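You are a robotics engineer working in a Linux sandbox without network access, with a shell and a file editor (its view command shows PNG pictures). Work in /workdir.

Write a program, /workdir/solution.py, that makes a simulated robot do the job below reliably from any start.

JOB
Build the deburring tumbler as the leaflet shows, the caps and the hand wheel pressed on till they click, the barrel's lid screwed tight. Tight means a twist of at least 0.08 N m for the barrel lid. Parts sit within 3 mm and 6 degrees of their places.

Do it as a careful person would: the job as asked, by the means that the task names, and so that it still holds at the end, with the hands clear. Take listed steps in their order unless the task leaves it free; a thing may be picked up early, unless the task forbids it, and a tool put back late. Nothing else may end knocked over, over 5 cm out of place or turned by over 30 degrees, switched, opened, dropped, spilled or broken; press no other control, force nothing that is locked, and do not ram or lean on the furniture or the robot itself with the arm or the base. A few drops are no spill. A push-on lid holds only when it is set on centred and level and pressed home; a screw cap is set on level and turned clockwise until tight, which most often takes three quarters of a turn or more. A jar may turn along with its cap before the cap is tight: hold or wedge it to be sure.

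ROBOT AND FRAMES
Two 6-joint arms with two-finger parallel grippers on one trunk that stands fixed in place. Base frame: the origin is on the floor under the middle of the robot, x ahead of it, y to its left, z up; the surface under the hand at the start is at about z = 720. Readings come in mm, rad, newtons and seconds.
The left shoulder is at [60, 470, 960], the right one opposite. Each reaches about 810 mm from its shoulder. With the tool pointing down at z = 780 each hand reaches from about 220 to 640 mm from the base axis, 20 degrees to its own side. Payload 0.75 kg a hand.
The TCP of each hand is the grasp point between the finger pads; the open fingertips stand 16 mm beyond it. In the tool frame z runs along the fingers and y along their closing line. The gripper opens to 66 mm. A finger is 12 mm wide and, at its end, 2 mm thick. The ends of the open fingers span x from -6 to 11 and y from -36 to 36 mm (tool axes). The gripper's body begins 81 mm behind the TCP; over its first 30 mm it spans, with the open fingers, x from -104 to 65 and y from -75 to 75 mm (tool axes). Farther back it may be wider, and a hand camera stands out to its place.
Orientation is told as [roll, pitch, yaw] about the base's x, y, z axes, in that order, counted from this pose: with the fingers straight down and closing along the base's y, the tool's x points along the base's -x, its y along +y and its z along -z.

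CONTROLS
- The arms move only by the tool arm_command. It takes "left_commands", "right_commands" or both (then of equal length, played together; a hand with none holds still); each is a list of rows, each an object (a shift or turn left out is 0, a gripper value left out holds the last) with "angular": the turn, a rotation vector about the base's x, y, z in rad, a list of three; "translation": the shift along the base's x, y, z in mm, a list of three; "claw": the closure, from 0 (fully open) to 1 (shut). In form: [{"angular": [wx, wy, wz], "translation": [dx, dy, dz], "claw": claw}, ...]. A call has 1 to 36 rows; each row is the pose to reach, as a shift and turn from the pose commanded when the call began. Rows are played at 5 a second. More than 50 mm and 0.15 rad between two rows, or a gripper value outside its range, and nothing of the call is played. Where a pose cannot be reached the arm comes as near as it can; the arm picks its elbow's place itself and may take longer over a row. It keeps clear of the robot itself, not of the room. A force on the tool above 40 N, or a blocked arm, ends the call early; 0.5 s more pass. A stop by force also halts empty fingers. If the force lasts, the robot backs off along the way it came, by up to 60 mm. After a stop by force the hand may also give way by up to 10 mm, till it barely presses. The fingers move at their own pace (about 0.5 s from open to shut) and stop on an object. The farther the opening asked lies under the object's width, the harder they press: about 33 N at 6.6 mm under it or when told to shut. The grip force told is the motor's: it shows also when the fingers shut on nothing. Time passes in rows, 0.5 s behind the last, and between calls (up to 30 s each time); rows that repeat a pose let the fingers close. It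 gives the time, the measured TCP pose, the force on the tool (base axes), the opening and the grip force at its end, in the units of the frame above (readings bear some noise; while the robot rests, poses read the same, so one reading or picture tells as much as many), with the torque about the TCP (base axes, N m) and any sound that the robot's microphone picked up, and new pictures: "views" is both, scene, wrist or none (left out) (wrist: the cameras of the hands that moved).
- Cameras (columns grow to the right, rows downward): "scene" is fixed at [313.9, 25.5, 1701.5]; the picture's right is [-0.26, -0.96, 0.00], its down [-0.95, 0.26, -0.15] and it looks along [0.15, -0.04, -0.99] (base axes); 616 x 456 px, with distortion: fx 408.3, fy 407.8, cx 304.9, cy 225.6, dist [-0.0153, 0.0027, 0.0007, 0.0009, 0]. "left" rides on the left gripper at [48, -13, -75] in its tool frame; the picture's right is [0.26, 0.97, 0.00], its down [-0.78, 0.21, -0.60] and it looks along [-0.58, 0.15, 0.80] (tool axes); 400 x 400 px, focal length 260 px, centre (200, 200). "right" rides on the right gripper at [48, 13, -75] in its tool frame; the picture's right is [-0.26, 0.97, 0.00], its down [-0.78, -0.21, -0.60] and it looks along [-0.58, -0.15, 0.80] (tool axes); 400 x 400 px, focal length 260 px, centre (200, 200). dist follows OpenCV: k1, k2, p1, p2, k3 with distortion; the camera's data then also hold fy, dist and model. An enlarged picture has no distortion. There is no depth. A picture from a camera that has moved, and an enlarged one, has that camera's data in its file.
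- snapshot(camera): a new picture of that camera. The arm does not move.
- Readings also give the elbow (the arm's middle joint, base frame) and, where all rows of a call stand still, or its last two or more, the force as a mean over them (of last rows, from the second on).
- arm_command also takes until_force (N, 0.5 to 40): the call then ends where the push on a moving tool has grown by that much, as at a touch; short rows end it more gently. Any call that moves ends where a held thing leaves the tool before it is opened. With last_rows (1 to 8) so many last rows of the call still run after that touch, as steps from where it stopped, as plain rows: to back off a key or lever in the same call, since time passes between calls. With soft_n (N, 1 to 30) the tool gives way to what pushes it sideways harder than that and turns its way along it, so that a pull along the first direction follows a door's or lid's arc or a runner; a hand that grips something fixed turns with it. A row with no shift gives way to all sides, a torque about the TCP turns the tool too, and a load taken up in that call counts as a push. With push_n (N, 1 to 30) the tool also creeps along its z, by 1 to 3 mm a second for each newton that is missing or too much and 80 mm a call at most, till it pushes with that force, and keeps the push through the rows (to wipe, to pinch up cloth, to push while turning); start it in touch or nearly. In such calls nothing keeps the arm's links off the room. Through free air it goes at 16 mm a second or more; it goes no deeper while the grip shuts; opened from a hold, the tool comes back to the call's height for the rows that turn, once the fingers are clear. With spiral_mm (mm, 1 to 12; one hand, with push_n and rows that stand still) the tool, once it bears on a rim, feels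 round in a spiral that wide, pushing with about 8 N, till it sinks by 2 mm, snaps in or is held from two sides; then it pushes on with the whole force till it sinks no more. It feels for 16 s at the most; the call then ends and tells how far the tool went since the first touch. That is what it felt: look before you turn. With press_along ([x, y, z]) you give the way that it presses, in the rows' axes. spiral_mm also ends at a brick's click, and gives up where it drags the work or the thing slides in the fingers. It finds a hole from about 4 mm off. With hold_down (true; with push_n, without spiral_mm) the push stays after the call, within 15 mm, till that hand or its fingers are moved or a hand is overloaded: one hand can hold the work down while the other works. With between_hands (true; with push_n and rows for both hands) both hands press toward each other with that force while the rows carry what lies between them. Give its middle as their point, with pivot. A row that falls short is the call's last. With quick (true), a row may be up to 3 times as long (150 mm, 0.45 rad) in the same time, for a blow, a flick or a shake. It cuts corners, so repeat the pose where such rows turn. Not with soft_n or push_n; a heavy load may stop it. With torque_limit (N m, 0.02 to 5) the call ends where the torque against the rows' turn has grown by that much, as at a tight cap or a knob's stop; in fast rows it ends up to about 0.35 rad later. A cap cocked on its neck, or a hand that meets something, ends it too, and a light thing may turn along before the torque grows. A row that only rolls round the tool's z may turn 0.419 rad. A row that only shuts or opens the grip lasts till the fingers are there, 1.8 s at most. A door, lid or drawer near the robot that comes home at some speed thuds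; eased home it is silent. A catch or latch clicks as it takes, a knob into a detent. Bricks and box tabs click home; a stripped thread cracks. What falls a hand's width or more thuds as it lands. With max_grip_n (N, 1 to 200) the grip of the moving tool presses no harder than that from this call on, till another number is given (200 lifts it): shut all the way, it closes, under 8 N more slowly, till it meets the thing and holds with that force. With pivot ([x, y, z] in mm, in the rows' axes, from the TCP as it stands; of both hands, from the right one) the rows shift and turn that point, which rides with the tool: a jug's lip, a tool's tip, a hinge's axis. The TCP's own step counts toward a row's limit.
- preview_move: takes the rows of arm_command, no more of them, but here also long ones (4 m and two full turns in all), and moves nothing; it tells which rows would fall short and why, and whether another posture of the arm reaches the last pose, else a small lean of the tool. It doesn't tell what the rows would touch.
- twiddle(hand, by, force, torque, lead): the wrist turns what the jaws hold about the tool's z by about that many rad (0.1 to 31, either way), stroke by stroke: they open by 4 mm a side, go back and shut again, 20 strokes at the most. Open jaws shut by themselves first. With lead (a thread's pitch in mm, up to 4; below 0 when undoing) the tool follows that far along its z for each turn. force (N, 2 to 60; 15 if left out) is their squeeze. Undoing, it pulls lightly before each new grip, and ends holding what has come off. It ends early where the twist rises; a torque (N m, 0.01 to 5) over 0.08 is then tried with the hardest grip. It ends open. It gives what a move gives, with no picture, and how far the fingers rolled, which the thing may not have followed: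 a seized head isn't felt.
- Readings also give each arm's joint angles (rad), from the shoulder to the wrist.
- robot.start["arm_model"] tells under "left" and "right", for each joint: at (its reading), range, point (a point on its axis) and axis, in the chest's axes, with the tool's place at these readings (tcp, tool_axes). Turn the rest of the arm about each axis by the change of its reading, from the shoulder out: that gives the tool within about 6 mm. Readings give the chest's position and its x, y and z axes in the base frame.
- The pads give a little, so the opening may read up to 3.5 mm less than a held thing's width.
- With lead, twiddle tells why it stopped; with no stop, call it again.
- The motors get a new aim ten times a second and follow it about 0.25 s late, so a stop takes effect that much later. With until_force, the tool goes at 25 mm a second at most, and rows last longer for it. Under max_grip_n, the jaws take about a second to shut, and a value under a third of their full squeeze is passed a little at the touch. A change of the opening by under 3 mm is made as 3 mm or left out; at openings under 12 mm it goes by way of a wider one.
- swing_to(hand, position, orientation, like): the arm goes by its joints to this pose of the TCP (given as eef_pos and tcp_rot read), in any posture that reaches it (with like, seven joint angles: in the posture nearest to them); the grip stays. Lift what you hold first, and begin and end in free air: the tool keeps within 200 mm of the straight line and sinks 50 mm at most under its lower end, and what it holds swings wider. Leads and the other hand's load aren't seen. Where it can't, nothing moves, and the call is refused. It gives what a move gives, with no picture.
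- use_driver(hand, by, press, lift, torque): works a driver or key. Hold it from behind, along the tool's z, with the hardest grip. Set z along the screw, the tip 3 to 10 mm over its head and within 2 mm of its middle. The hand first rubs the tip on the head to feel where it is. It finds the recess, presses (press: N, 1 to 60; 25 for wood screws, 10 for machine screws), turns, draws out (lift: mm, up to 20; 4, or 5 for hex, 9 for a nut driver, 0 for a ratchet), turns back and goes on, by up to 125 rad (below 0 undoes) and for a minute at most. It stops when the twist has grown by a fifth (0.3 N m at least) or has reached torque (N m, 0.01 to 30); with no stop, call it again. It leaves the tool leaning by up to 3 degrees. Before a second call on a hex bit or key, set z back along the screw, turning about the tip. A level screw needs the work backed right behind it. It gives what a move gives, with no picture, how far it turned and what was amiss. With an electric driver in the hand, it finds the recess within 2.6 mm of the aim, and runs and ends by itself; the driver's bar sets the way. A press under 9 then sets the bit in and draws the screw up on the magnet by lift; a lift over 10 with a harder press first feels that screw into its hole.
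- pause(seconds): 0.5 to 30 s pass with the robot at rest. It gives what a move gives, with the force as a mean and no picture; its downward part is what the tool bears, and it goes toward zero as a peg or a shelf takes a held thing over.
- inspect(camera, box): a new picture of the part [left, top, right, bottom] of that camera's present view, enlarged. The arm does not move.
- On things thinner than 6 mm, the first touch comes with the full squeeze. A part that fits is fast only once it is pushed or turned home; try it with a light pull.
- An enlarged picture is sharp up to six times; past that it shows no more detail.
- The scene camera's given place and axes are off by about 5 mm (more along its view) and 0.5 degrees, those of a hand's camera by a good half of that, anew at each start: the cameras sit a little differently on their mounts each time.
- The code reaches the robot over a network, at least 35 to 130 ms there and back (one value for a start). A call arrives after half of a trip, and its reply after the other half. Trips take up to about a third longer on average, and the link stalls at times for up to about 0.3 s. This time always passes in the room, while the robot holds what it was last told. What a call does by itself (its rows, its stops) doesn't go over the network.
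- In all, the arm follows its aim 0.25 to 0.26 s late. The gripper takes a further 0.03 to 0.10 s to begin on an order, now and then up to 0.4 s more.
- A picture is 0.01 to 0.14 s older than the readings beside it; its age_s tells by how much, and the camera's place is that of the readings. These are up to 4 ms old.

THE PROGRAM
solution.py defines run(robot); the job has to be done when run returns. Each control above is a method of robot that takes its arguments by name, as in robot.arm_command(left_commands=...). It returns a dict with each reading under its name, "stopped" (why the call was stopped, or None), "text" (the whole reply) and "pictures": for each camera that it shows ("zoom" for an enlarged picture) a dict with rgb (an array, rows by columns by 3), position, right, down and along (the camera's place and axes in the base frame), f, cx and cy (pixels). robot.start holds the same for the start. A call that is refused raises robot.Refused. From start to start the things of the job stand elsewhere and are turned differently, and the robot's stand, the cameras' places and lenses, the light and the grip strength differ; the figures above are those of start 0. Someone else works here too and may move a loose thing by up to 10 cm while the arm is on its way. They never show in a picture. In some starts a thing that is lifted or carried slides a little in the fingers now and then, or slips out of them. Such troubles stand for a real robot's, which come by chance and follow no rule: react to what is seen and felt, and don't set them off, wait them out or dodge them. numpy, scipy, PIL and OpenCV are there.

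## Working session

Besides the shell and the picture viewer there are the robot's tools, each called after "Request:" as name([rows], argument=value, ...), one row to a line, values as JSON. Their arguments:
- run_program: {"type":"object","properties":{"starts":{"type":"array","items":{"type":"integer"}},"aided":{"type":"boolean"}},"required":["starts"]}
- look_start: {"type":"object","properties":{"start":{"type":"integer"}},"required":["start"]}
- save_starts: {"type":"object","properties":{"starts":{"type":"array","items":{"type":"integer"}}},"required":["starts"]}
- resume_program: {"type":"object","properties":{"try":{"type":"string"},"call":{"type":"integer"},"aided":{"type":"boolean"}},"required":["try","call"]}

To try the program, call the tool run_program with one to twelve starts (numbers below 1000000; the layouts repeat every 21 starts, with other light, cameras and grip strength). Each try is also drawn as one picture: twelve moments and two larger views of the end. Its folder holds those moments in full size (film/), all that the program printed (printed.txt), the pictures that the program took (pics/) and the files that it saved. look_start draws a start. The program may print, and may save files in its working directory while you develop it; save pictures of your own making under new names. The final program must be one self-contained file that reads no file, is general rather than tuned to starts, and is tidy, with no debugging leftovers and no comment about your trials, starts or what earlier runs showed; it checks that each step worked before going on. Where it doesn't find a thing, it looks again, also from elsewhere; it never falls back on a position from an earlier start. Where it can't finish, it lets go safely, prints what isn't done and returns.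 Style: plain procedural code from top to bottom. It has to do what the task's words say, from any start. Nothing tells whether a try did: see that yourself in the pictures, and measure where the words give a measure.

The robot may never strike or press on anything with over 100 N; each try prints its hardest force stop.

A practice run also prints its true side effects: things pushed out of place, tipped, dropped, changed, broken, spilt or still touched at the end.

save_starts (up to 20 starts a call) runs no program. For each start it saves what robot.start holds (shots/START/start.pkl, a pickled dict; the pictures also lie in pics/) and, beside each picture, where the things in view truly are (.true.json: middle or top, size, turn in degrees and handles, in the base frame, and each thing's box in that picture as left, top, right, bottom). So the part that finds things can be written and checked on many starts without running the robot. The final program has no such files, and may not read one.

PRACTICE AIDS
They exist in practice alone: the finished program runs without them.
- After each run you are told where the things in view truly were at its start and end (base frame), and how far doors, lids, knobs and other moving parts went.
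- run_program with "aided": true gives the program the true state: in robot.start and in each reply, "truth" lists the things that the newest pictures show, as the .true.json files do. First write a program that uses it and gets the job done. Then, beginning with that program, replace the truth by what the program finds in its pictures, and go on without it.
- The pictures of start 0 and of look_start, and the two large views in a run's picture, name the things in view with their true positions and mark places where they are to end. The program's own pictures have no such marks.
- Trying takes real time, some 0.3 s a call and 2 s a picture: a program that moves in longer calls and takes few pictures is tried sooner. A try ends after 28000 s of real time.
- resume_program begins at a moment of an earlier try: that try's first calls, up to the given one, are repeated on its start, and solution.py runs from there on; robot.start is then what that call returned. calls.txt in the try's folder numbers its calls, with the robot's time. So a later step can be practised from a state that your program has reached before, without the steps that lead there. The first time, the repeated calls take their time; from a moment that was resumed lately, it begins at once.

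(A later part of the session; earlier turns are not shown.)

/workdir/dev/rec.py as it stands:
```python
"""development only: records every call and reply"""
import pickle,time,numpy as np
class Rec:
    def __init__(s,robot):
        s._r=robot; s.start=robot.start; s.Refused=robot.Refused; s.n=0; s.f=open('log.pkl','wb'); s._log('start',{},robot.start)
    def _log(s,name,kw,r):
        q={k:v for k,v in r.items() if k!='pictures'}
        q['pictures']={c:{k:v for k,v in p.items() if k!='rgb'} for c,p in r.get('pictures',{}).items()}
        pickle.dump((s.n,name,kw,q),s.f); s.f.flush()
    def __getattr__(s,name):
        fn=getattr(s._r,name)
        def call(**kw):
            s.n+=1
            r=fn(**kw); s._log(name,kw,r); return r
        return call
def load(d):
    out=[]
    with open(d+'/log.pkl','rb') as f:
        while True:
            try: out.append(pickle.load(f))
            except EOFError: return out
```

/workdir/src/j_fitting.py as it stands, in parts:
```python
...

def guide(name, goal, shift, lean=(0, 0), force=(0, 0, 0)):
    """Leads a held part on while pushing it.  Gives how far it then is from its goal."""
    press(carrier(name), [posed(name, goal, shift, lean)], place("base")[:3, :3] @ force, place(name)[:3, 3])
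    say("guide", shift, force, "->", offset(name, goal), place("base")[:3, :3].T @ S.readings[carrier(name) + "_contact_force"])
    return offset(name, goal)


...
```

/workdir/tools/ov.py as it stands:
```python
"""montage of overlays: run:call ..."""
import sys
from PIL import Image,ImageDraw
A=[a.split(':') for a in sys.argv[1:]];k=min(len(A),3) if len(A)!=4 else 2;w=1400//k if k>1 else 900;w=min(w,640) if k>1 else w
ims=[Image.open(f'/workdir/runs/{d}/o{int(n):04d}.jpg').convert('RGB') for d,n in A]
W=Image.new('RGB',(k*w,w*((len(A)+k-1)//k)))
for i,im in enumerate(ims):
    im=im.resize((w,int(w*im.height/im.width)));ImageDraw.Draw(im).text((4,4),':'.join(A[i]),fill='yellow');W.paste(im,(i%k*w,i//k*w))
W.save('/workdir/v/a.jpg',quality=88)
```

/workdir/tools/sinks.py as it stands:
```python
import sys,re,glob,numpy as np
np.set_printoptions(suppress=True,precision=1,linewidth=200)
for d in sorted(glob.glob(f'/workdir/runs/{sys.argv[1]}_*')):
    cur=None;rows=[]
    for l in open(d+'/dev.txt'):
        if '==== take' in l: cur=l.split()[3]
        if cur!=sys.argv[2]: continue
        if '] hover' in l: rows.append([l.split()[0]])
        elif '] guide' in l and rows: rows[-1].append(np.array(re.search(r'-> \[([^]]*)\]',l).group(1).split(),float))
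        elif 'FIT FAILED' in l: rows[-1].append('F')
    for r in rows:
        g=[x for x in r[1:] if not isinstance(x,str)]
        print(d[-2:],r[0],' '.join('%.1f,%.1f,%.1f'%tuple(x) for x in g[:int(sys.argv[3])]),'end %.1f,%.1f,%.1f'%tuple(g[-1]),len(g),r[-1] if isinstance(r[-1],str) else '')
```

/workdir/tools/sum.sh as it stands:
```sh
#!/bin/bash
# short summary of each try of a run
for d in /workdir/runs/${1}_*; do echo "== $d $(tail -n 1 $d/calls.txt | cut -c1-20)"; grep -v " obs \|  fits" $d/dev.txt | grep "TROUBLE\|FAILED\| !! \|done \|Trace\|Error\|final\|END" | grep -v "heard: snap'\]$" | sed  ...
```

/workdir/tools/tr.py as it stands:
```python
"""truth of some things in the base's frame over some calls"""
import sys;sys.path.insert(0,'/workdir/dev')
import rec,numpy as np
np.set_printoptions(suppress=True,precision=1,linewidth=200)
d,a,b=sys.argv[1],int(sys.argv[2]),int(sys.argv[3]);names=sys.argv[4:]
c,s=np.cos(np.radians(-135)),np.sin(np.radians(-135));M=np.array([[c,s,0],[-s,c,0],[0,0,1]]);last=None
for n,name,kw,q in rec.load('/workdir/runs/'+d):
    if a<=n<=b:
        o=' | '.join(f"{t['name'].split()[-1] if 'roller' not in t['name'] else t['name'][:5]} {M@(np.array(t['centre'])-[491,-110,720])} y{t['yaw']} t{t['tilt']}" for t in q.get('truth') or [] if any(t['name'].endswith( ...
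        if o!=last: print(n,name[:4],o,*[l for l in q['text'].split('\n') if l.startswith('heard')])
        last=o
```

Request:
run_program(starts=[42,43,44,137], aided=true)

```text
start 42: the program ran to its end; ended at 1362 s after 999 calls; force stops 0; side effects: none; picture: runs/044_start42/film.png
truly, at the start (base frame, mm): chip pan middle [379.0, -64.0, 730.0], turned -126.0 degrees; bearing block middle [683.0, 98.0, 743.0], turned -109.0 degrees; bearing block middle [523.0, 125.0, 743.0], turned -179.0 degrees; bearing block middle [619.0, 89.0, 743.0], turned -125.0 degrees; bearing block middle [457.0, 10.0, 743.0], turned -121.0 degrees; drive roller middle [603.0, -161.0, 740.0], turned 140.0 degrees; idle roller middle [649.0, -185.0, 740.0], turned 140.0 degrees; tumbler barrel middle [656.0, -2.0, 769.0], turned 37.0 degrees; bearing cap middle [267.0, -239.0, 726.0], turned -147.0 degrees; bearing cap middle [300.0, -119.0, 726.0], turned -108.0 degrees; bearing cap middle [317.0, -218.0, 726.0], turned -96.0 degrees; bearing cap middle [376.0, -181.0, 726.0], turned -143.0 degrees; hand wheel middle [364.0, -267.0, 729.0], turned 16.0 degrees; barrel lid middle [534.0, -290.0, 727.0], turned 32.0 degrees; tumbler base middle [491.0, -110.0, 730.0], turned -135.0 degrees; leaflet middle [710.0, -328.0, 853.0], turned -135.0 degrees
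truly, at the end (base frame, mm): chip pan middle [490.0, -110.0, 740.0], turned -135.0 degrees; bearing block middle [527.0, -44.0, 753.0], turned -135.0 degrees; bearing block middle [557.0, -74.0, 753.0], turned -135.0 degrees; bearing block middle [425.0, -145.0, 753.0], turned -135.0 degrees; bearing block middle [456.0, -176.0, 753.0], turned -135.0 degrees; drive roller middle [468.0, -103.0, 767.0], turned 135.0 degrees; idle roller middle [506.0, -125.0, 767.0], turned -45.0 degrees; tumbler barrel middle [495.0, -106.0, 797.0], turned 135.0 degrees; bearing cap middle [456.0, -176.0, 773.0], turned 45.0 degrees; bearing cap middle [425.0, -145.0, 773.0], turned -135.0 degrees; bearing cap middle [527.0, -44.0, 773.0], turned 45.0 degrees; bearing cap middle [557.0, -74.0, 773.0], turned -135.0 degrees; hand wheel middle [405.0, -166.0, 767.0], turned -45.0 degrees; barrel lid middle [527.0, -74.0, 797.0], turned 135.0 degrees; leaflet middle [710.0, -328.0, 853.0], turned -135.0 degrees; tumbler base middle [491.0, -110.0, 730.0], turned -135.0 degrees
Trouble: the block 3 does not go into its place
Trouble: the base is no longer where it was
The tumbler is built.

start 43: the program ran to its end; ended at 1480 s after 1063 calls; force stops 0; side effects: none; picture: runs/044_start43/film.png
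truly, at the start (base frame, mm): chip pan middle [417.0, -24.0, 730.0], turned -139.0 degrees; bearing block middle [493.0, 60.0, 743.0], turned -160.0 degrees; bearing block middle [559.0, 113.0, 743.0], turned -155.0 degrees; bearing block middle [637.0, 132.0, 743.0], turned -101.0 degrees; bearing block middle [538.0, 42.0, 743.0], turned -110.0 degrees; drive roller middle [602.0, -129.0, 740.0], turned 135.0 degrees; idle roller middle [645.0, -157.0, 740.0], turned 135.0 degrees; tumbler barrel middle [628.0, 3.0, 769.0], turned 65.0 degrees; bearing cap middle [288.0, -267.0, 726.0], turned -162.0 degrees; bearing cap middle [324.0, -89.0, 726.0], turned -145.0 degrees; bearing cap middle [239.0, -138.0, 726.0], turned -129.0 degrees; bearing cap middle [331.0, -206.0, 726.0], turned -167.0 degrees; hand wheel middle [390.0, -230.0, 729.0], turned 65.0 degrees; barrel lid middle [475.0, -296.0, 727.0], turned 62.0 degrees; tumbler base middle [491.0, -110.0, 730.0], turned -135.0 degrees; leaflet middle [669.0, -332.0, 853.0], turned -137.0 degrees
truly, at the end (base frame, mm): chip pan middle [490.0, -110.0, 740.0], turned -135.0 degrees; bearing block middle [557.0, -74.0, 753.0], turned -135.0 degrees; bearing block middle [527.0, -44.0, 753.0], turned -135.0 degrees; bearing block middle [425.0, -146.0, 753.0], turned -135.0 degrees; drive roller middle [468.0, -103.0, 767.0], turned 135.0 degrees; idle roller middle [507.0, -125.0, 767.0], turned -45.0 degrees; tumbler barrel middle [494.0, -106.0, 797.0], turned 135.0 degrees; bearing cap middle [557.0, -74.0, 773.0], turned 45.0 degrees; bearing cap middle [425.0, -146.0, 773.0], turned 45.0 degrees; bearing cap middle [527.0, -44.0, 773.0], turned -135.0 degrees; hand wheel middle [405.0, -166.0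, 767.0], turned 135.0 degrees; barrel lid middle [526.0, -75.0, 797.0], turned 135.0 degrees; leaflet middle [669.0, -332.0, 853.0], turned -137.0 degrees; tumbler base middle [491.0, -110.0, 730.0], turned -135.0 degrees
Trouble: the pan is not seen at its place
Trouble: the block 4 does not go into its place
The tumbler is built.

start 44: the program ran to its end; ended at 1320 s after 964 calls; force stops 0; side effects: none; picture: runs/044_start44/film.png
truly, at the start (base frame, mm): chip pan middle [447.0, 34.0, 730.0], turned -132.0 degrees; bearing block middle [553.0, 174.0, 743.0], turned -95.0 degrees; bearing block middle [511.0, 107.0, 743.0], turned -152.0 degrees; bearing block middle [602.0, 86.0, 743.0], turned -123.0 degrees; bearing block middle [557.0, 53.0, 743.0], turned -154.0 degrees; drive roller middle [624.0, -113.0, 740.0], turned 134.0 degrees; idle roller middle [667.0, -142.0, 740.0], turned 134.0 degrees; tumbler barrel middle [611.0, -21.0, 769.0], turned 23.0 degrees; bearing cap middle [249.0, -185.0, 726.0], turned -130.0 degrees; bearing cap middle [268.0, -125.0, 726.0], turned -130.0 degrees; bearing cap middle [352.0, -59.0, 726.0], turned -165.0 degrees; bearing cap middle [305.0, -105.0, 726.0], turned -134.0 degrees; hand wheel middle [350.0, -253.0, 729.0], turned 40.0 degrees; barrel lid middle [439.0, -277.0, 727.0], turned 7.0 degrees; tumbler base middle [491.0, -110.0, 730.0], turned -135.0 degrees; leaflet middle [710.0, -328.0, 853.0], turned -135.0 degrees
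truly, at the end (base frame, mm): chip pan middle [490.0, -110.0, 740.0], turned -135.0 degrees; bearing block middle [557.0, -74.0, 753.0], turned -135.0 degrees; bearing block middle [527.0, -44.0, 753.0], turned -135.0 degrees; bearing block middle [425.0, -146.0, 753.0], turned -135.0 degrees; bearing block middle [455.0, -176.0, 753.0], turned -135.0 degrees; drive roller middle [468.0, -103.0, 767.0], turned 135.0 degrees; idle roller middle [505.0, -126.0, 767.0], turned -45.0 degrees; tumbler barrel middle [493.0, -108.0, 797.0], turned 135.0 degrees; bearing cap middle [557.0, -74.0, 773.0], turned -135.0 degrees; bearing cap middle [425.0, -146.0, 773.0], turned 45.0 degrees; bearing cap middle [527.0, -44.0, 773.0], turned -135.0 degrees; bearing cap middle [455.0, -176.0, 773.0], turned -135.0 degrees; hand wheel middle [405.0, -167.0, 767.0], turned 135.0 degrees; barrel lid middle [525.0, -76.0, 797.0], turned 135.0 degrees; leaflet middle [710.0, -328.0, 853.0], turned -135.0 degrees; tumbler base middle [491.0, -110.0, 730.0], turned -135.0 degrees
Trouble: the barrel is no longer where it was
Trouble: the left fingers stopped at 0.0 mm, not at about 33
The tumbler is built.

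start 137: the program ran to its end; ended at 1178 s after 849 calls; force stops 0; side effects: none; picture: runs/044_start137/film.png
truly, at the start (base frame, mm): chip pan middle [418.0, 5.0, 730.0], turned -124.0 degrees; bearing block middle [480.0, 73.0, 743.0], turned -101.0 degrees; bearing block middle [549.0, 118.0, 743.0], turned -135.0 degrees; bearing block middle [588.0, 93.0, 743.0], turned -111.0 degrees; bearing block middle [524.0, 25.0, 743.0], turned -136.0 degrees; drive roller middle [568.0, -199.0, 740.0], turned 144.0 degrees; idle roller middle [615.0, -220.0, 740.0], turned 144.0 degrees; tumbler barrel middle [642.0, -56.0, 769.0], turned 16.0 degrees; bearing cap middle [337.0, -76.0, 726.0], turned -165.0 degrees; bearing cap middle [269.0, -134.0, 726.0], turned -156.0 degrees; bearing cap middle [406.0, -213.0, 726.0], turned -160.0 degrees; bearing cap middle [312.0, -179.0, 726.0], turned -124.0 degrees; hand wheel middle [353.0, -254.0, 729.0], turned 36.0 degrees; barrel lid middle [439.0, -292.0, 727.0], turned 73.0 degrees; tumbler base middle [491.0, -110.0, 730.0], turned -135.0 degrees; leaflet middle [710.0, -328.0, 853.0], turned -135.0 degrees
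truly, at the end (base frame, mm): chip pan middle [490.0, -110.0, 740.0], turned -135.0 degrees; bearing block middle [558.0, -74.0, 753.0], turned -135.0 degrees; bearing block middle [527.0, -44.0, 753.0], turned -135.0 degrees; bearing block middle [456.0, -175.0, 753.0], turned -135.0 degrees; bearing block middle [425.0, -146.0, 753.0], turned -135.0 degrees; drive roller middle [468.0, -102.0, 767.0], turned 135.0 degrees; idle roller middle [507.0, -124.0, 767.0], turned -45.0 degrees; tumbler barrel middle [495.0, -106.0, 797.0], turned 135.0 degrees; bearing cap middle [456.0, -175.0, 773.0], turned -135.0 degrees; bearing cap middle [425.0, -146.0, 773.0], turned 45.0 degrees; bearing cap middle [558.0, -74.0, 773.0], turned -135.0 degrees; bearing cap middle [527.0, -44.0, 773.0], turned -135.0 degrees; hand wheel middle [405.0, -166.0, 767.0], turned 135.0 degrees; barrel lid middle [527.0, -74.0, 797.0], turned 135.0 degrees; roller rest middle [594.0, -205.0, 731.0], turned -126.0 degrees; leaflet middle [710.0, -328.0, 853.0], turned -135.0 degrees
The tumbler is built.
```

```bash
cd /workdir; python3 tools/sinks.py 044 block 4 | cut -c1-100 | grep -B1 F; python3 tools/sinks.py 044 block 4 | grep -c .; python3 tools/sinks.py 044 cap 5 | grep F; W=150 tools/sum.sh 044 20 | grep -v FAILED
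```

```text
42 [276] -3.0,4.0,13.4 -2.5,-0.6,10.5 0.2,-0.8,11.3 0.5,-1.6,10.3 end 1.4,-0.6,-0.7 6 
42 [290] -2.4,3.9,12.7 -3.2,-0.4,11.2 0.8,-0.6,11.4 1.2,-1.5,10.6 end -0.2,-1.3,8.9 5 F
42 [306] -3.2,3.5,12.3 -3.2,-0.9,11.6 0.4,-0.5,11.4 0.9,-1.4,10.6 end -1.2,-0.7,8.1 5 F
42 [323] -3.5,3.7,14.0 -2.9,-0.9,11.5 0.7,-1.0,11.5 1.1,-1.4,10.6 end -0.0,-1.5,8.8 5 F
--
43 [315] -4.7,3.6,16.5 -2.7,-0.1,10.2 0.7,-0.4,11.0 2.0,-0.9,10.7 end 1.8,-0.5,-0.9 6 
43 [333] -2.0,3.2,13.8 -3.7,-0.8,11.7 0.9,-0.7,11.7 1.0,-2.1,10.7 end 0.1,-1.9,9.0 5 F
--
43 [413] -1.8,-3.6,12.4 -2.4,0.6,10.5 0.1,0.5,11.3 1.4,1.1,11.3 end 1.1,-0.3,-0.4 6 
43 [428] -4.0,-2.6,15.9 -2.0,0.6,11.6 1.4,0.8,12.2 1.1,1.9,11.1 end -0.0,2.0,9.6 5 F
43 [446] -4.4,-3.5,16.5 -2.3,0.7,11.0 1.5,1.3,12.8 1.3,2.4,11.3 end -0.2,2.1,9.5 5 F
43 [466] -2.1,-3.9,14.2 -2.2,0.7,11.1 0.8,0.7,12.0 1.4,2.1,11.1 end -0.0,2.0,9.4 5 F
59
== /workdir/runs/044_start137 849 1177.7 s arm_com
[617] done wheel [ 99.7 -20.5  47. ] yaw 135.0 tilt 90 
[665] done barrel [-5.7  0.  77. ] yaw -45.0 tilt 90 
[835] final height 85.42455029481542 True
[839] done lid [-50.9   0.   77. ] yaw 135.0 tilt 90 
[849] END 60.539898208
== /workdir/runs/044_start42 999 1362.3 s arm_com
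[333] TROUBLE the block 3 does not go into its place
[753] done wheel [ 99.7 -20.5  47. ] yaw 135.0 tilt 90 
[799] done barrel [-7.1  0.  77. ] yaw -45.0 tilt 90 
[802] TROUBLE the base is no longer where it was
[982] final height 85.77281513264485 True
[989] done lid [-50.9   0.   77. ] yaw 135.0 tilt 90 
[999] END 71.930949838
== /workdir/runs/044_start43 1063 1480.3 s arm_co
[85] TROUBLE the pan is not seen at its place
[478] TROUBLE the block 4 does not go into its place
[837] done wheel [ 99.7 -20.5  47. ] yaw 135.0 tilt 90 
[884] done barrel [-5.7  0.  77. ] yaw -45.0 tilt 90 
[1048] final height 85.55069621298271 True
[1053] done lid [-49.5   0.   77. ] yaw 135.0 tilt 90 
[1063] END 75.642647499
== /workdir/runs/044_start44 964 1319.7 s arm_com
[401] TROUBLE the barrel is no longer where it was
[684] done wheel [100.4 -21.2  47. ] yaw 135.0 tilt 90 
[731] done barrel [-4.9  0.7 77. ] yaw -45.0 tilt 90 
[761] TROUBLE the left fingers stopped at 0.0 mm, not at about 33
[949] final height 85.54965161233912 True
[954] done lid [-48.1   0.   77. ] yaw 135.0 tilt 90 
[964] END 70.869290816
```

```bash
cd /workdir && f(){ awk -F'[][]' -v a=$2 -v b=$3 '$2>=a && $2<=b' runs/$1/dev.txt | sed 's/np.float64//g; s/base \[491.0, -110.0, 730.0\] -135.0//; s/ (0, 0, 0)//' | cut -c1-170; }; f 044_start42 799 803; f 044_start44 745 790 | grep -v "obs scene"; python3 tools/tr.py 044_start44 745 775 lid; sed -n 748,762p runs/044_start44/calls.txt | tr '\n' ' '
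```

```text
[799]   obs right 259 base 0.59 [0.11 0.34 0.   0.04 0.01 0.  ] sd [0.84 0.84 0.71 0.25 0.25 0.26]
[799]   obs right 259 barrel 0.94 [-0.03 -0.34 -0.16  0.02 -0.02  0.09] sd [1.18 1.19 0.64 1.01 1.01 1.01]
[799] in place barrel 0.9382842991742522 0.5 [ 41.81  -0.08  77.76   0.08 -89.99   0.05]
[799] done barrel TRUE tumbler barrel [-7.1  0.  77. ] yaw -45.0 tilt 90 
[799] checkpoint 13lid_799
[799] ==== take lid right True 33 5.1 [  98.31  158.13   -0.04   -0.01   -0.01 -105.98]
[801]   obs right 259 lid 0.87 [ 0.32  1.08  0.04  0.03 -0.    0.  ] sd [0.84 0.78 0.68 0.25 0.25 0.26]
[802]   obs scene 587 base 0.29 [ 0.  0. -0.  0.  0. -0.] sd [0.44 0.39 0.58 0.07 0.08 0.16]
[802] TROUBLE the base is no longer where it was
[751]   obs right 259 lid 0.81 [-0.81 -0.33 -0.28 -0.01  0.01  0.  ] sd [0.99 0.98 0.71 0.26 0.26 0.27]
[751] ==== take lid left False 33 3.6 [   0.55 -139.66   -0.     -0.03   -0.      9.02]
[754]   obs left 259 lid 0.94 [-3.34  5.12 -1.97  0.15  0.07 -0.01] sd [1.24 1.22 0.89 0.27 0.28 0.29]
[760]   obs left 259 lid 0.95 [ 0.35  0.12 -0.9  -0.06 -0.04 -0.04] sd [1.02 1.22 0.52 0.26 0.27 0.29]
[761] TROUBLE the left fingers stopped at 0.0 mm, not at about 33
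[769] in place barrel 0.9352194945399463 0.13 [ 43.4   -0.07  78.2   -0.01 -90.01  -0.03]
[769] in place wheel 0.8977728131061524 0.38 [ 91.47 -22.05  47.09  -0.03  89.37   0.04]
[769] in place cap 2 0.8946976583963026 0.65 [ 72.23 -21.66  46.59  -3.77  -1.02  -0.83]
[769] in place cap 4 0.808106840036703 0.16 [72.13 21.42 47.17 -0.05  0.35 -0.15]
[769] in place cap 3 0.7503932540938574 0.09 [-72.19 -21.22  46.92  -0.23   0.03  -0.04]
[769] in place cap 1 0.7657782650505616 0.18 [-71.92  21.53  47.18   0.22   0.02  -0.06]
[772] lid [-343.7     2.83   19.97] 1321 0.40141723191629175
[773] lid [   4.52 -119.41   20.05] 781 1.8184131348935788
[774] lid [-396.06  254.49   19.86] 541 0.7320498244629211
[775] lid [-448.51  -39.86   19.99] 444 0.38591443177088575
[775] survey [] [('lid', '[   6.66 -118.36    0.04   -0.     -0.03 -150.01]')]
[775] checkpoint 13lid_775
[775] ==== take lid left True 33 4.9 [   6.66 -118.36    0.04   -0.     -0.03 -150.01]
[777]   obs left 259 lid 0.93 [ 1.16 -0.38  0.08 -0.   -0.02  0.  ] sd [0.83 0.84 0.74 0.27 0.27 0.28]
[782]   obs left 259 lid 0.95 [-0.09  0.53 -0.   -0.05 -0.02 -0.02] sd [0.59 0.61 0.63 0.26 0.26 0.28]
[785]   obs left 259 left fingers 0.7 [-0.   -0.    0.01 -0.    0.    0.  ] sd [0.05 0.07 0.24 0.06 0.06 0.12]
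[785]   obs left 259 lid 0.85 [ 0.12  0.06  0.78  0.36  0.17 -0.03] sd [0.37 0.49 0.56 0.65 0.53 0.42]
[785] hold lid True [ 1.81  0.12 -0.75 -0.04  0.36  0.03]
[787]   obs left 259 lid 0.92 [ 0.05  0.   -0.05  0.06 -0.01 -0.01] sd [0.28 0.37 0.46 0.65 0.51 0.46]
[787] hold lid True [ 1.81  0.17 -0.68 -0.08  0.41  0.05]
745 arm_ lid [  -0.7 -140.7   13. ] y34.0 t1
746 arm_ lid [   0.7 -140.7    8. ] y34.0 t1
747 arm_ lid [   0.7 -140.7    7. ] y34.0 t1
748 arm_ lid [  -0.  -141.4    8. ] y34.0 t1
749 arm_ lid [   0.7 -140.7    7. ] y34.0 t0
761 arm_ lid [   6.4 -118.1    7. ] y7.0 t0
748 1011.3 s arm_command 749 1012.7 s arm_command 750 1014.3 s arm_command 751 1014.4 s snapshot 752 1019.5 s arm_command 753 1024.3 s arm_command 754 1024.4 s snapshot 755 1024.6 s inspect 756 1026.0 s arm_command 757 1027.2 s arm_command 758 1028.8 s arm_command 759 1029.6 s arm_command 760 1029.7 s snapshot 761 1031.1 s arm_command 762 1032.1 s arm_command 
```

```bash
cd /workdir && python3 tools/ov.py 044_start44:754 044_start44:760 044_start44:782 044_start44:785; f(){ awk -F'[][]' -v a=$2 -v b=$3 '$2>=a && $2<=b' runs/$1/dev.txt | sed 's/np.float64//g; s/base \[491.0, -110.0, 730.0\] -135.0//; s/ (0, 0, 0)//' | cut -c1-170; }; f 044_start44 788 812 | grep -v "obs scene"; python3 - <<'EOF'
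import sys;sys.path.insert(0,'/workdir/dev');import rec
for n,name,kw,q in rec.load('/workdir/runs/044_start44'):
    if 757<=n<=762: print(n,name,q.get('left_eef_pos'),q.get('left_contact_force'),q.get('left_grip_width'),q.get('left_grip_force'),[l for l in q['text'].split('\n') if l.startswith('heard')])
EOF
```

```text
[794]   obs left 259 lid 0.97 [-0.63 -1.25 -0.   -0.01  0.02 -0.01] sd [0.99 1.   0.65 0.26 0.26 0.28]
[794] ==== take lid left False 33 3.6 [  58.99 -137.92    0.03   -0.01   -0.03 -106.56]
[796]   obs left 259 lid 0.95 [-1.39  2.6  -1.64  0.13  0.09 -0.  ] sd [1.17 1.1  0.83 0.27 0.28 0.29]
[801]   obs left 259 lid 0.79 [-0.46  1.49 -0.94 -0.09 -0.04 -0.03] sd [0.85 1.2  0.53 0.26 0.27 0.28]
[804]   obs left 259 lid 0.91 [-0.52  1.   -0.15  0.2   0.04 -0.  ] sd [0.49 0.82 0.44 0.68 0.51 0.41]
[804] hold lid True [ 2.36  0.03 -2.95 -0.02  0.08  0.06]
[806]   obs left 259 lid 0.9 [-0.28  0.18  0.35  0.03 -0.03 -0.02] sd [0.48 0.32 0.53 0.73 0.72 0.88]
[806] hold lid True [ 2.59  0.02 -3.36 -0.04  0.06  0.1 ]
[808]   obs left 259 base 0.77 [-0.68  3.04 -0.9   0.31 -0.01 -0.02] sd [1.01 0.96 0.88 0.27 0.28 0.32]
[808]   obs left 259 lid 0.91 [-0.27  0.2   0.28 -0.   -0.   -0.07] sd [0.5  0.33 0.56 0.77 0.76 0.91]
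[808] hold lid True [ 2.81  0.05 -3.6  -0.05  0.11  0.15]
757 arm_command [357.1, 18.3, 755.5] [-4.1, 4.1, 5.4] 47.0 0.1 []
758 arm_command [374.1, -2.4, 745.2] [-2.7, 5.3, 5.6] 47.0 0.1 []
759 arm_command [371.9, -3.2, 744.1] [1.1, -1.1, -4.0] 47.0 0.0 []
760 snapshot None None None None []
761 arm_command [371.0, -4.2, 744.4] [-0.4, 0.2, -2.7] 0.0 25.7 []
762 arm_command [371.0, -4.3, 744.5] [0.5, -0.9, -1.2] 0.0 25.8 []
```

View /workdir/v/a.jpg

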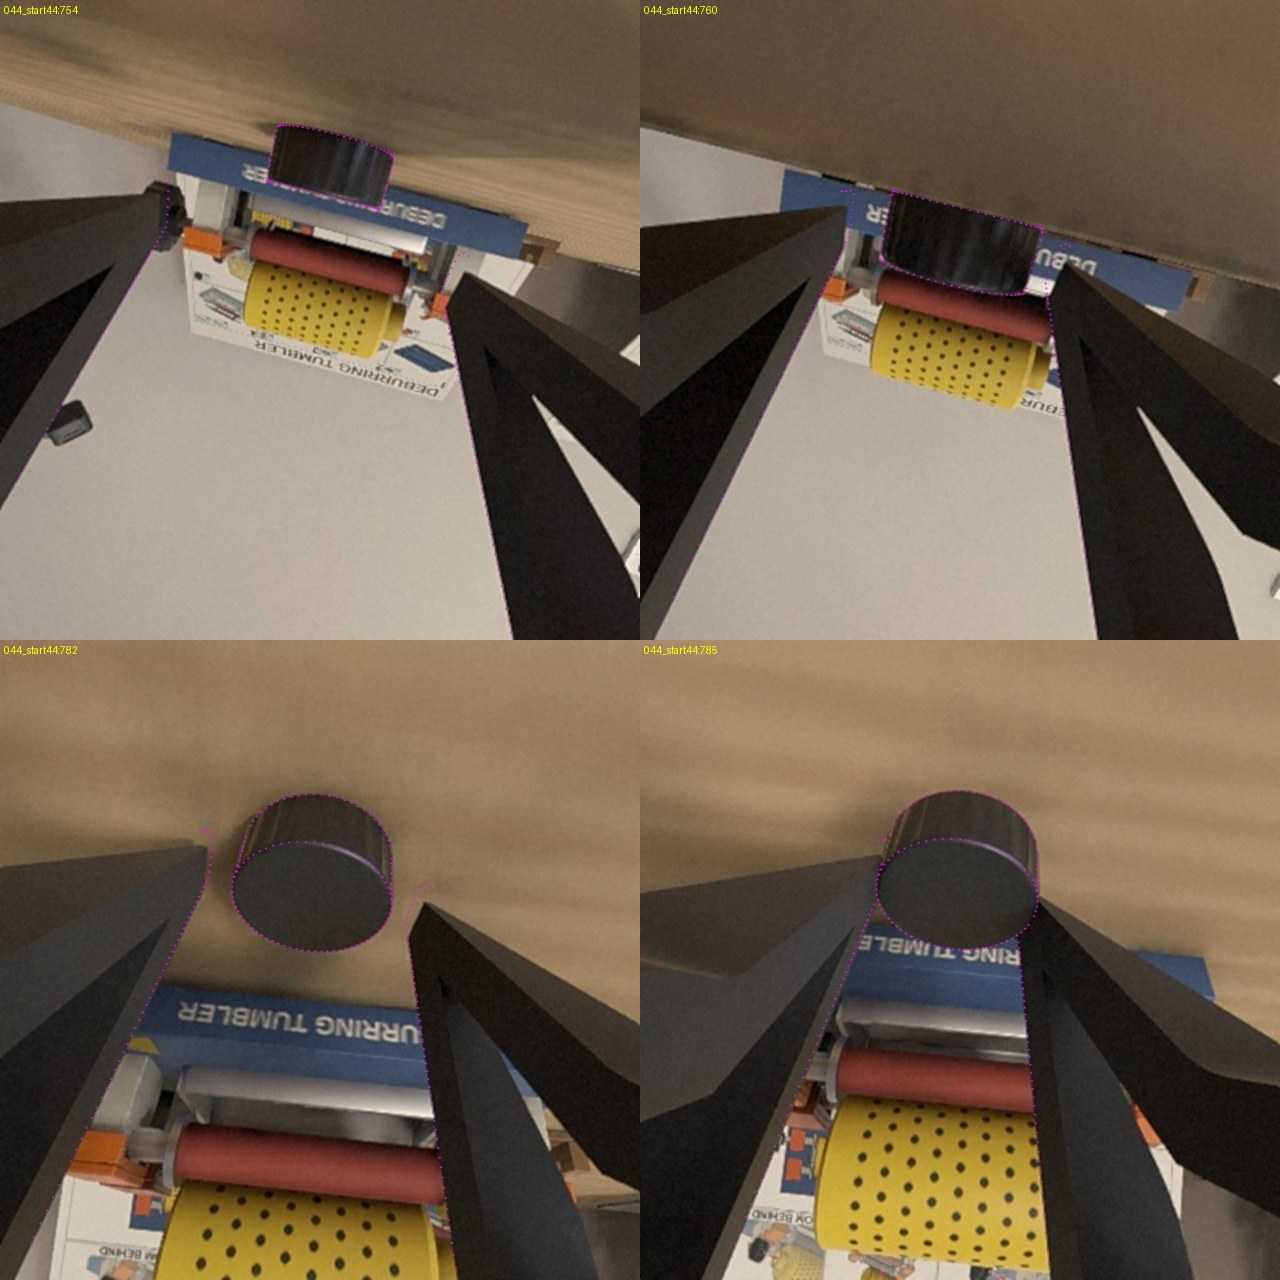

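```bash
cd /workdir && wc -l src/*.py && cat tools/build.py && cat src/j_fitting.py
```

```text
    87 src/a_math.py
   143 src/b_shapes.py
   223 src/c_vision.py
    88 src/d_arms.py
   234 src/e_world.py
   177 src/f_motion.py
   106 src/g_room.py
   233 src/h_planning.py
   203 src/i_handling.py
   335 src/j_fitting.py
   309 src/k_finding.py
   238 src/l_job.py
  2376 total
import sys,glob
s=''.join(open(f).read() for f in sorted(glob.glob('/workdir/src/*.py')))
if len(sys.argv)>1: s+='\n'+open('/workdir/dev/dev.py').read()+'\n'+''.join(open(f).read()+'\n' for f in sys.argv[1:])
compile(s,'solution.py','exec')
open('/workdir/solution.py','w').write(s)

# ---------------------------------------------------------------- fitting parts
# A part is lowered leaning and a little beside its place, so that one edge dips in.  It is then slid along till
# that edge meets its wall, where the rest follows.  Shifts, leans (degrees) and forces are in the base's axes.

def posed(name, goal, shift, lean=(0, 0)):
    """The tool's pose that holds a part so far from its goal, with its top leaning toward x and y."""
    rotation = turn(np.array([-lean[1], lean[0], 0]) * DEG)
    return tool_for(name, place("base") @ pose(goal[:3, 3] + shift, rotation @ goal[:3, :3]))


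def offset(name, goal):
    return (inverse(place("base")) @ place(name))[:3, 3] - goal[:3, 3]


def hover(name, goal, shift, lean, way=Z):
    """Brings a held part to just before its place, and looks at both."""
    hand = carrier(name)
    travel(hand, posed(name, goal, shift + way * 22, lean))
    check_hold(name, hand_view(hand))
    move(hand, posed(name, goal, shift + way * 3, lean))
    view = hand_view(hand)
    stir("base", spread([0.2, 0.2, 0], [0, 0, 0.1]))
    if not seen(view, "base", 0.3):
        check_table()
    check_hold(name, view)
    trim(hand, posed(name, goal, shift, lean), 1.2)
    say("hover", offset(name, goal))


def guide(name, goal, shift, lean=(0, 0), force=(0, 0, 0)):
    """Leads a held part on while pushing it.  Gives how far it then is from its goal."""
    press(carrier(name), [posed(name, goal, shift, lean)], place("base")[:3, :3] @ force, place(name)[:3, 3])
    say("guide", shift, force, "->", offset(name, goal), place("base")[:3, :3].T @ S.readings[carrier(name) + "_contact_force"])
    return offset(name, goal)


def poise(name, goal, shift, lean=(0, 0), above=0.0):
    """Brings a held part to an exact pose, by way of one a little higher."""
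    guide(name, goal, np.array(shift) + Z * above, lean)
    trim(carrier(name), posed(name, goal, shift, lean), 0.8)
    say("poise", offset(name, goal))


def sink_pan(name, goal):
    lean = np.array([-2, -2.5])
    hover(name, goal, np.array([6, 3.5, 15]), lean)
    guide(name, goal, [6, 3.5, 9], lean)
    guide(name, goal, [6, 3.5, 8], lean, [0, 0, -3])
    guide(name, goal, [4.2, -1.5, 7.5], lean, [0, -2.5, -3.5])
    guide(name, goal, [-4.2, -1.5, 7], lean, [-1, -2.5, -3.5])
    if guide(name, goal, [-2, -1, 3], lean / 2, [0, -1, -3.5])[2] > 7:
        return False
    return guide(name, goal, [0, 0, -1], force=[0, 0, -5])[2] < 3.5


def sink_block(name, goal):
    way = np.sign(goal[:3, 3]) * [-1, 1, 1]
    lean = way[:2] * [12, 8]
    hover(name, goal, way * [-3, -3, 16], lean)
    poise(name, goal, way * [-3, -3, 11.2], lean, 1.5)
    guide(name, goal, way * [-3, 2.5, 10.7], lean)
    guide(name, goal, way * [1.8, 2.5, 10], lean)
    guide(name, goal, way * [2.2, 2, 7.5], lean / 2)
    if guide(name, goal, way * [1.5, 0.5, 3], force=[0, 0, -1])[2] > 7.5:
        return False
    return guide(name, goal, [0, 0, -1], force=[0, 0, -5])[2] < 3.5


def lay_roller(name, goal):
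    lean = np.array([-7, 0])
    hover(name, goal, np.array([4.0, 0, 25]), lean)
    guide(name, goal, [4, 0, 12], lean)
    guide(name, goal, [-2.5, 0, 11], lean)
    guide(name, goal, [-2, 0, 1])
    return guide(name, goal, [0, 0, -1], force=[0, 0, -3])[2] < 2.5


def click_cap(name, goal):
    side = np.sign(goal[1, 3])
    lean = np.array([0, 14 * side])
    hover(name, goal, np.array([0, 3.0 * side, 16]), lean)
    poise(name, goal, [0, 3 * side, 9.3], lean, 2)
    poise(name, goal, [0, -1.8 * side, 9.3], lean, 0.5)
    guide(name, goal, [0, -1.8 * side, 7.3], lean / 2)
    if guide(name, goal, [0, -1.8 * side, 5.5], lean * -0.15)[2] > 8.3 or guide(name, goal, [0, -side, 3])[2] > 7:
        return False
    poise(name, goal, [0, 0, 3.5])
    for force in range(3, 34, 3):
        guide(name, goal, [0, 0, -1 - force / 10], force=[0, 0, -force])
        if clicked() or norm(S.readings["right_contact_force"]) > 35:
            break
    return clicked()


def look(hand, *names):
    view = hand_view(hand)
    return all([seen(view, name, 0.4) for name in names])


def brace_roller():
    """The left hand grips the drive roller, far from the wheel."""
    spot, things, options = apply(place("base"), [-30, -21, 47.3]), obstacles("left", ["drive"]), []
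    for spin in (90, -90):
        for tilt in range(30, 61, 5):
            rotation = place("base")[:3, :3] @ aimed(90 * DEG, tilt * DEG, spin * DEG)
            tool = pose(spot - rotation @ PAD, rotation)
            fingers, body = hand_gaps(tool, 28, things)
            if fingers > 0.5 and body > 8:
                options.append((strain("left", tool) + tilt / 30, spin, tool))
    effort, _, tool = min(options, key=lambda option: option[:2], default=(np.inf, 0, None))
    if effort == np.inf:
        raise Trouble("the left hand cannot get at the drive roller")
    local = inverse(place("base")) @ tool
    travel("left", backed(tool, 45), claw=1 - 28 / 66)
    look("left", "base", "drive")
    move("left", backed(place("base") @ local, 14))
    look("left", "base", "drive")
    trim("left", backed(place("base") @ local, 14))
    move("left", place("base") @ local, 5)
    trim("left", place("base") @ local)
    shut("left", 18)
    relax("left")


def push_together(forces, points, rests):
    """Each hand pushes with its force, and makes up for how far it has drifted across the roller."""
    aims, axes = {}, place("base")[:3, :3]
    for hand, force, point, rest, across in zip(HANDS, forces, points, rests, ([0, 0.5, 0], [0, 0.5, 0.5])):
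        arm = S.arms[hand]
        drift = axes @ (axes.T @ difference(place(hand), rest)[:3] * across)
        arm.wish = joints_for(hand, shifted(forward(arm, arm.wish + arm.offsets) @ S.things[hand].local, -drift), arm.wish)
        arm.bias = bias_for(arm, axes @ force, point)
        aims[hand] = at_rest(arm, arm.wish) + arm.bias
    count = int(max(abs(aims[hand] - S.arms[hand].aim).max() for hand in HANDS) / 0.008) + 2
    return command({hand: np.linspace(S.arms[hand].aim, aims[hand], count + 1)[1:] for hand in HANDS})


def push_wheel(name, goal):
    lean = np.array([-10, 0])
    hover(name, goal, np.array([17, 0, 1.5]), lean, X)
    guide(name, goal, [11.5, 0, 1.5], lean)
    guide(name, goal, [9, 0, -0.5], lean)
    guide(name, goal, [6, 0, -0.5])
    if guide(name, goal, [1.5, 0, 0], force=[-1.5, 0, 0])[0] > 6:
        return False
    relax("right")
    brace_roller()
    points, rests = (apply(place("left"), PAD), place(name)[:3, 3]), [place(hand) for hand in HANDS]
    wishes = [S.arms[hand].wish for hand in HANDS]
    for force in range(2, 32, 2):
        side = min(force, 10.5)
        down = min(3 + force / 2 + 0.7 * (force - side), 23)
        reply = push_together(([side, 0, -down], [-force, 0, -1]), points, rests)
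        say(force, down, offset(name, goal), S.readings["right_contact_force"], S.readings["left_contact_force"])
        if clicked() or reply["stopped"] or norm(offset(name, goal)) > 7 \
                or max(norm(reply[hand + "_contact_force"]) for hand in HANDS) > 35:
            break
    for hand, wish in zip(HANDS, wishes):
        S.arms[hand].wish = wish
    push_together(np.zeros((2, 3)), points, [place(hand) for hand in HANDS])
    relax("left")
    set_claw("left", 28)
    move("left", backed(place("left"), 45))
    park("left")
    if clicked() and look("right", "base") and find_held(name, hand_view("right")):
        poise(name, goal, X)
    return clicked()


def swivelled(goal, point, angle):
    """The barrel's pose with its neck raised by an angle about a point on it."""
    return pose(apply(goal, point), turn(Y * angle)) @ pose(-apply(goal, point)) @ goal


def lay_barrel(name, goal):
    """The barrel comes down bottom first, then swivels in the fingers till it lies flat."""
    heel, pads, goal = [-23, 0, 0], apply(inverse(S.things[name].local), PAD), shifted(goal, -X)
    hover(name, swivelled(goal, heel, SLANT), np.array([0, 0, 7]), (0, 0))
    guide(name, swivelled(goal, heel, SLANT), [0, 0, 0])
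    rotation = place("right")[:3, :3]
    way = [pose(apply(place("base") @ swivelled(goal, heel, angle), pads) - rotation @ PAD, rotation)
           for angle in np.linspace(SLANT, 0, 4)[1:]]
    for part in (way[:2], way[2:]):
        press("right", part, -2 * Z, apply(place("right"), PAD))
        say("swivel", apply(inverse(place("base")) @ place("right"), PAD) - apply(goal, pads), S.readings["right_contact_force"])
    press("right", [shifted(way[-1], -Z)], -5 * Z, apply(place("right"), PAD))
    miss = apply(inverse(place("base")) @ place("right"), PAD) - apply(goal, pads)
    say("swivel", miss, S.readings["right_contact_force"])
    settle(name, "right", inverse(place("right")) @ place("base") @ shifted(goal, X * miss[0]), spread([0.5, 0.5, 1.5], 1))
    return miss[2] < 3


# ---------------------------------------------------------------- the lid
# The left hand holds the lid still, and the right hand turns the barrel into it, stroke by stroke.  Meanwhile the
# barrel is kept just clear of the rollers, since a push down on it wedges them apart and tips the blocks.

CLEAR = np.array([-0.8, 0, 1.7])


def roll_pose(roll):
    """The right hand at the barrel, rolled about the barrel's axis."""
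    return backed(place("base") @ pose([10, 0, AXIS + 0.7], turn(X * roll * DEG)) @ grips(0, 180, (18,), 56)[0].tool, 1.0)


def roll_hand(start, end):
    follow("right", straight("right", S.arms["right"].wish, [roll_pose(roll) for roll in np.linspace(start, end, 5)]), 12)


def face_barrel():
    """The right hand goes over the barrel on the rollers.  Gives how far the barrel's ends are from their places."""
    travel("right", backed(roll_pose(0), 45), claw=0.0)
    view = hand_view("right")
    observe(view, "base")
    if not seen(view, "barrel", 0.4, [stirred("barrel", spread(size, size)) for size in (0.7, 2.5)]):
        raise Trouble("the barrel is not seen on the rollers")
    ends = [[0, 0, 0], [0, 0, LID_HOME]]
    say("barrel", offset("barrel", BARREL), (apply(inverse(place("base")) @ place("barrel"), ends) - apply(BARREL, ends))[1], true("barrel"))
    return apply(inverse(place("base")) @ place("barrel"), ends) - apply(BARREL, ends)


def hold_barrel():
    """Keeps the barrel between the flanges, just clear of the rollers."""
    trim(carrier("barrel"), posed("barrel", BARREL, CLEAR), 1.0, 3)
    say("held", offset("barrel", BARREL), true("barrel"))


def grip_barrel():
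    move("right", roll_pose(0), 8)
    trim("right", roll_pose(0), 0.7)
    shut("right", 56)
    adopt("barrel", "right")
    shake("barrel", spread([0.3, 1, 0.5], [1, 0.3, 1]))
    look("right", "base", "barrel")
    say("grip", offset("barrel", BARREL))
    guide("barrel", BARREL, CLEAR)
    hold_barrel()
    relax("right")


def set_lid(name, goal):
    """Hooks the lid's near edge over the neck, and pushes the lid on."""
    way = goal[:3, 0]
    look("left", "barrel", name)
    mouth = pose(apply(inverse(place("base")) @ place("barrel"), [0, 0, 98]), goal[:3, :3])
    say("mouth", mouth[:3, 3])
    leaning = pose(mouth[:3, 3], turn(np.cross(way, X) * 10 * DEG) @ goal[:3, :3])
    poise(name, leaning, 3.5 * way - 5 * X)
    guide(name, leaning, 3.5 * way + 3 * X, force=X)
    guide(name, leaning, -1.5 * way + 3 * X, force=2 * X - 3 * way)
    guide(name, mouth, -0.5 * way + 7 * X, force=3 * X)
    if guide(name, mouth, 7 * X, force=3 * X)[0] > 3.5:
        return True
    guide(name, mouth, -8 * X)
    return False


def lid_height():
    """How far the lid's rim is from the barrel's bottom, as the left camera sees it."""
    loosen("barrel", spread([0.1, 0.1, 0.5], [0.1, 0.1, 0]))
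    shake("lid", spread(0.1, [0.2, 1, 0.2]))
    view = snapshot("left")
    observe(view, "base")
    if not seen(view, "barrel"):
        raise Trouble("the barrel is not in line with the lid")
    return -S.things["barrel"].local[2, 3]


def twist():
    """The torque between the hands, about the barrel's axis."""
    return place("base")[:3, 0] @ np.subtract(S.readings["right_wrist_torque"], S.readings["left_wrist_torque"]) / 2


def tighten():
    """Turns the barrel till the lid is drawn home and the twist rises.  Tells whether it came to that."""
    settle("barrel", "lid", pose([0, 0, -90], turn(Z * 45 * DEG)), spread([0.3, 0.3, 2.5], [0.5, 0.5, 0]))
    rolls, heights, twists = np.linspace(22, -22, 4), [], []
    relax("left")
    for stroke in range(36):
        set_claw("right", 64)
        heights.append(lid_height())
        home = heights[-1] < LID_HOME + 2.5 or heights[0] - heights[-1] > 3.5
        say("height", heights[-1], offset("barrel", BARREL))
        if stroke > 7 and heights[-8] - heights[-1] < 0.5:
            return False
        hold_barrel()
        roll_hand(rolls[-1] if stroke else 0, rolls[0])
        shut("right", 56, 14)
        twists.append([])
        for start, end in zip(rolls, rolls[1:]):
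            roll_hand(start, end)
            twists[-1].append(twist())
            say("twist", twists[-1][-1])
            free = np.median([earlier[len(twists[-1]) - 1] for earlier in twists[:-1]] + [0.18])
            if home and twists[-1][-1] > free + 0.17:
                return True
    return False


def finish_lid():
    """Tightens the lid, and lets go with both hands."""
    S.carried.pop("left", None)
    tight = tighten()
    set_claw("right", 66)
    height = lid_height()
    say("final height", height, tight)
    hold_barrel()
    move("right", backed(place("right"), 45))
    set_claw("left", 50)
    settle("barrel", "base", BARREL, spread([0.7, 0.7, 2], [1, 1, 0]))
    settle("lid", "barrel", pose([0, 0, height], turn(-Z * 45 * DEG)), spread([0.2, 0.2, 0.3], [0.3, 0.3, 0]))
    move("left", backed(place("left"), 45))
    park("left")
    return tight


def screw_lid(name, goal):
    way = goal[:3, 0]
    hover(name, goal, -20 * X + 2 * way, (0, 0), way)
    face_barrel()
    grip_barrel()
    if not any(set_lid(name, goal) for _ in range(3)):
        let_go("barrel", "base", 66)
        park("right")
        return False
    return finish_lid()


def screw_lid_on(name, goal):
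    """Goes on with a lid that is on the neck already."""
    put(name, "base", place("base") @ shifted(goal, offset(name, goal)), spread(1, 1))
    grasp(name, "left", FITTING_GRIPS["lid"][0])
    face_barrel()
    move("right", roll_pose(0), 8)
    return finish_lid()
```

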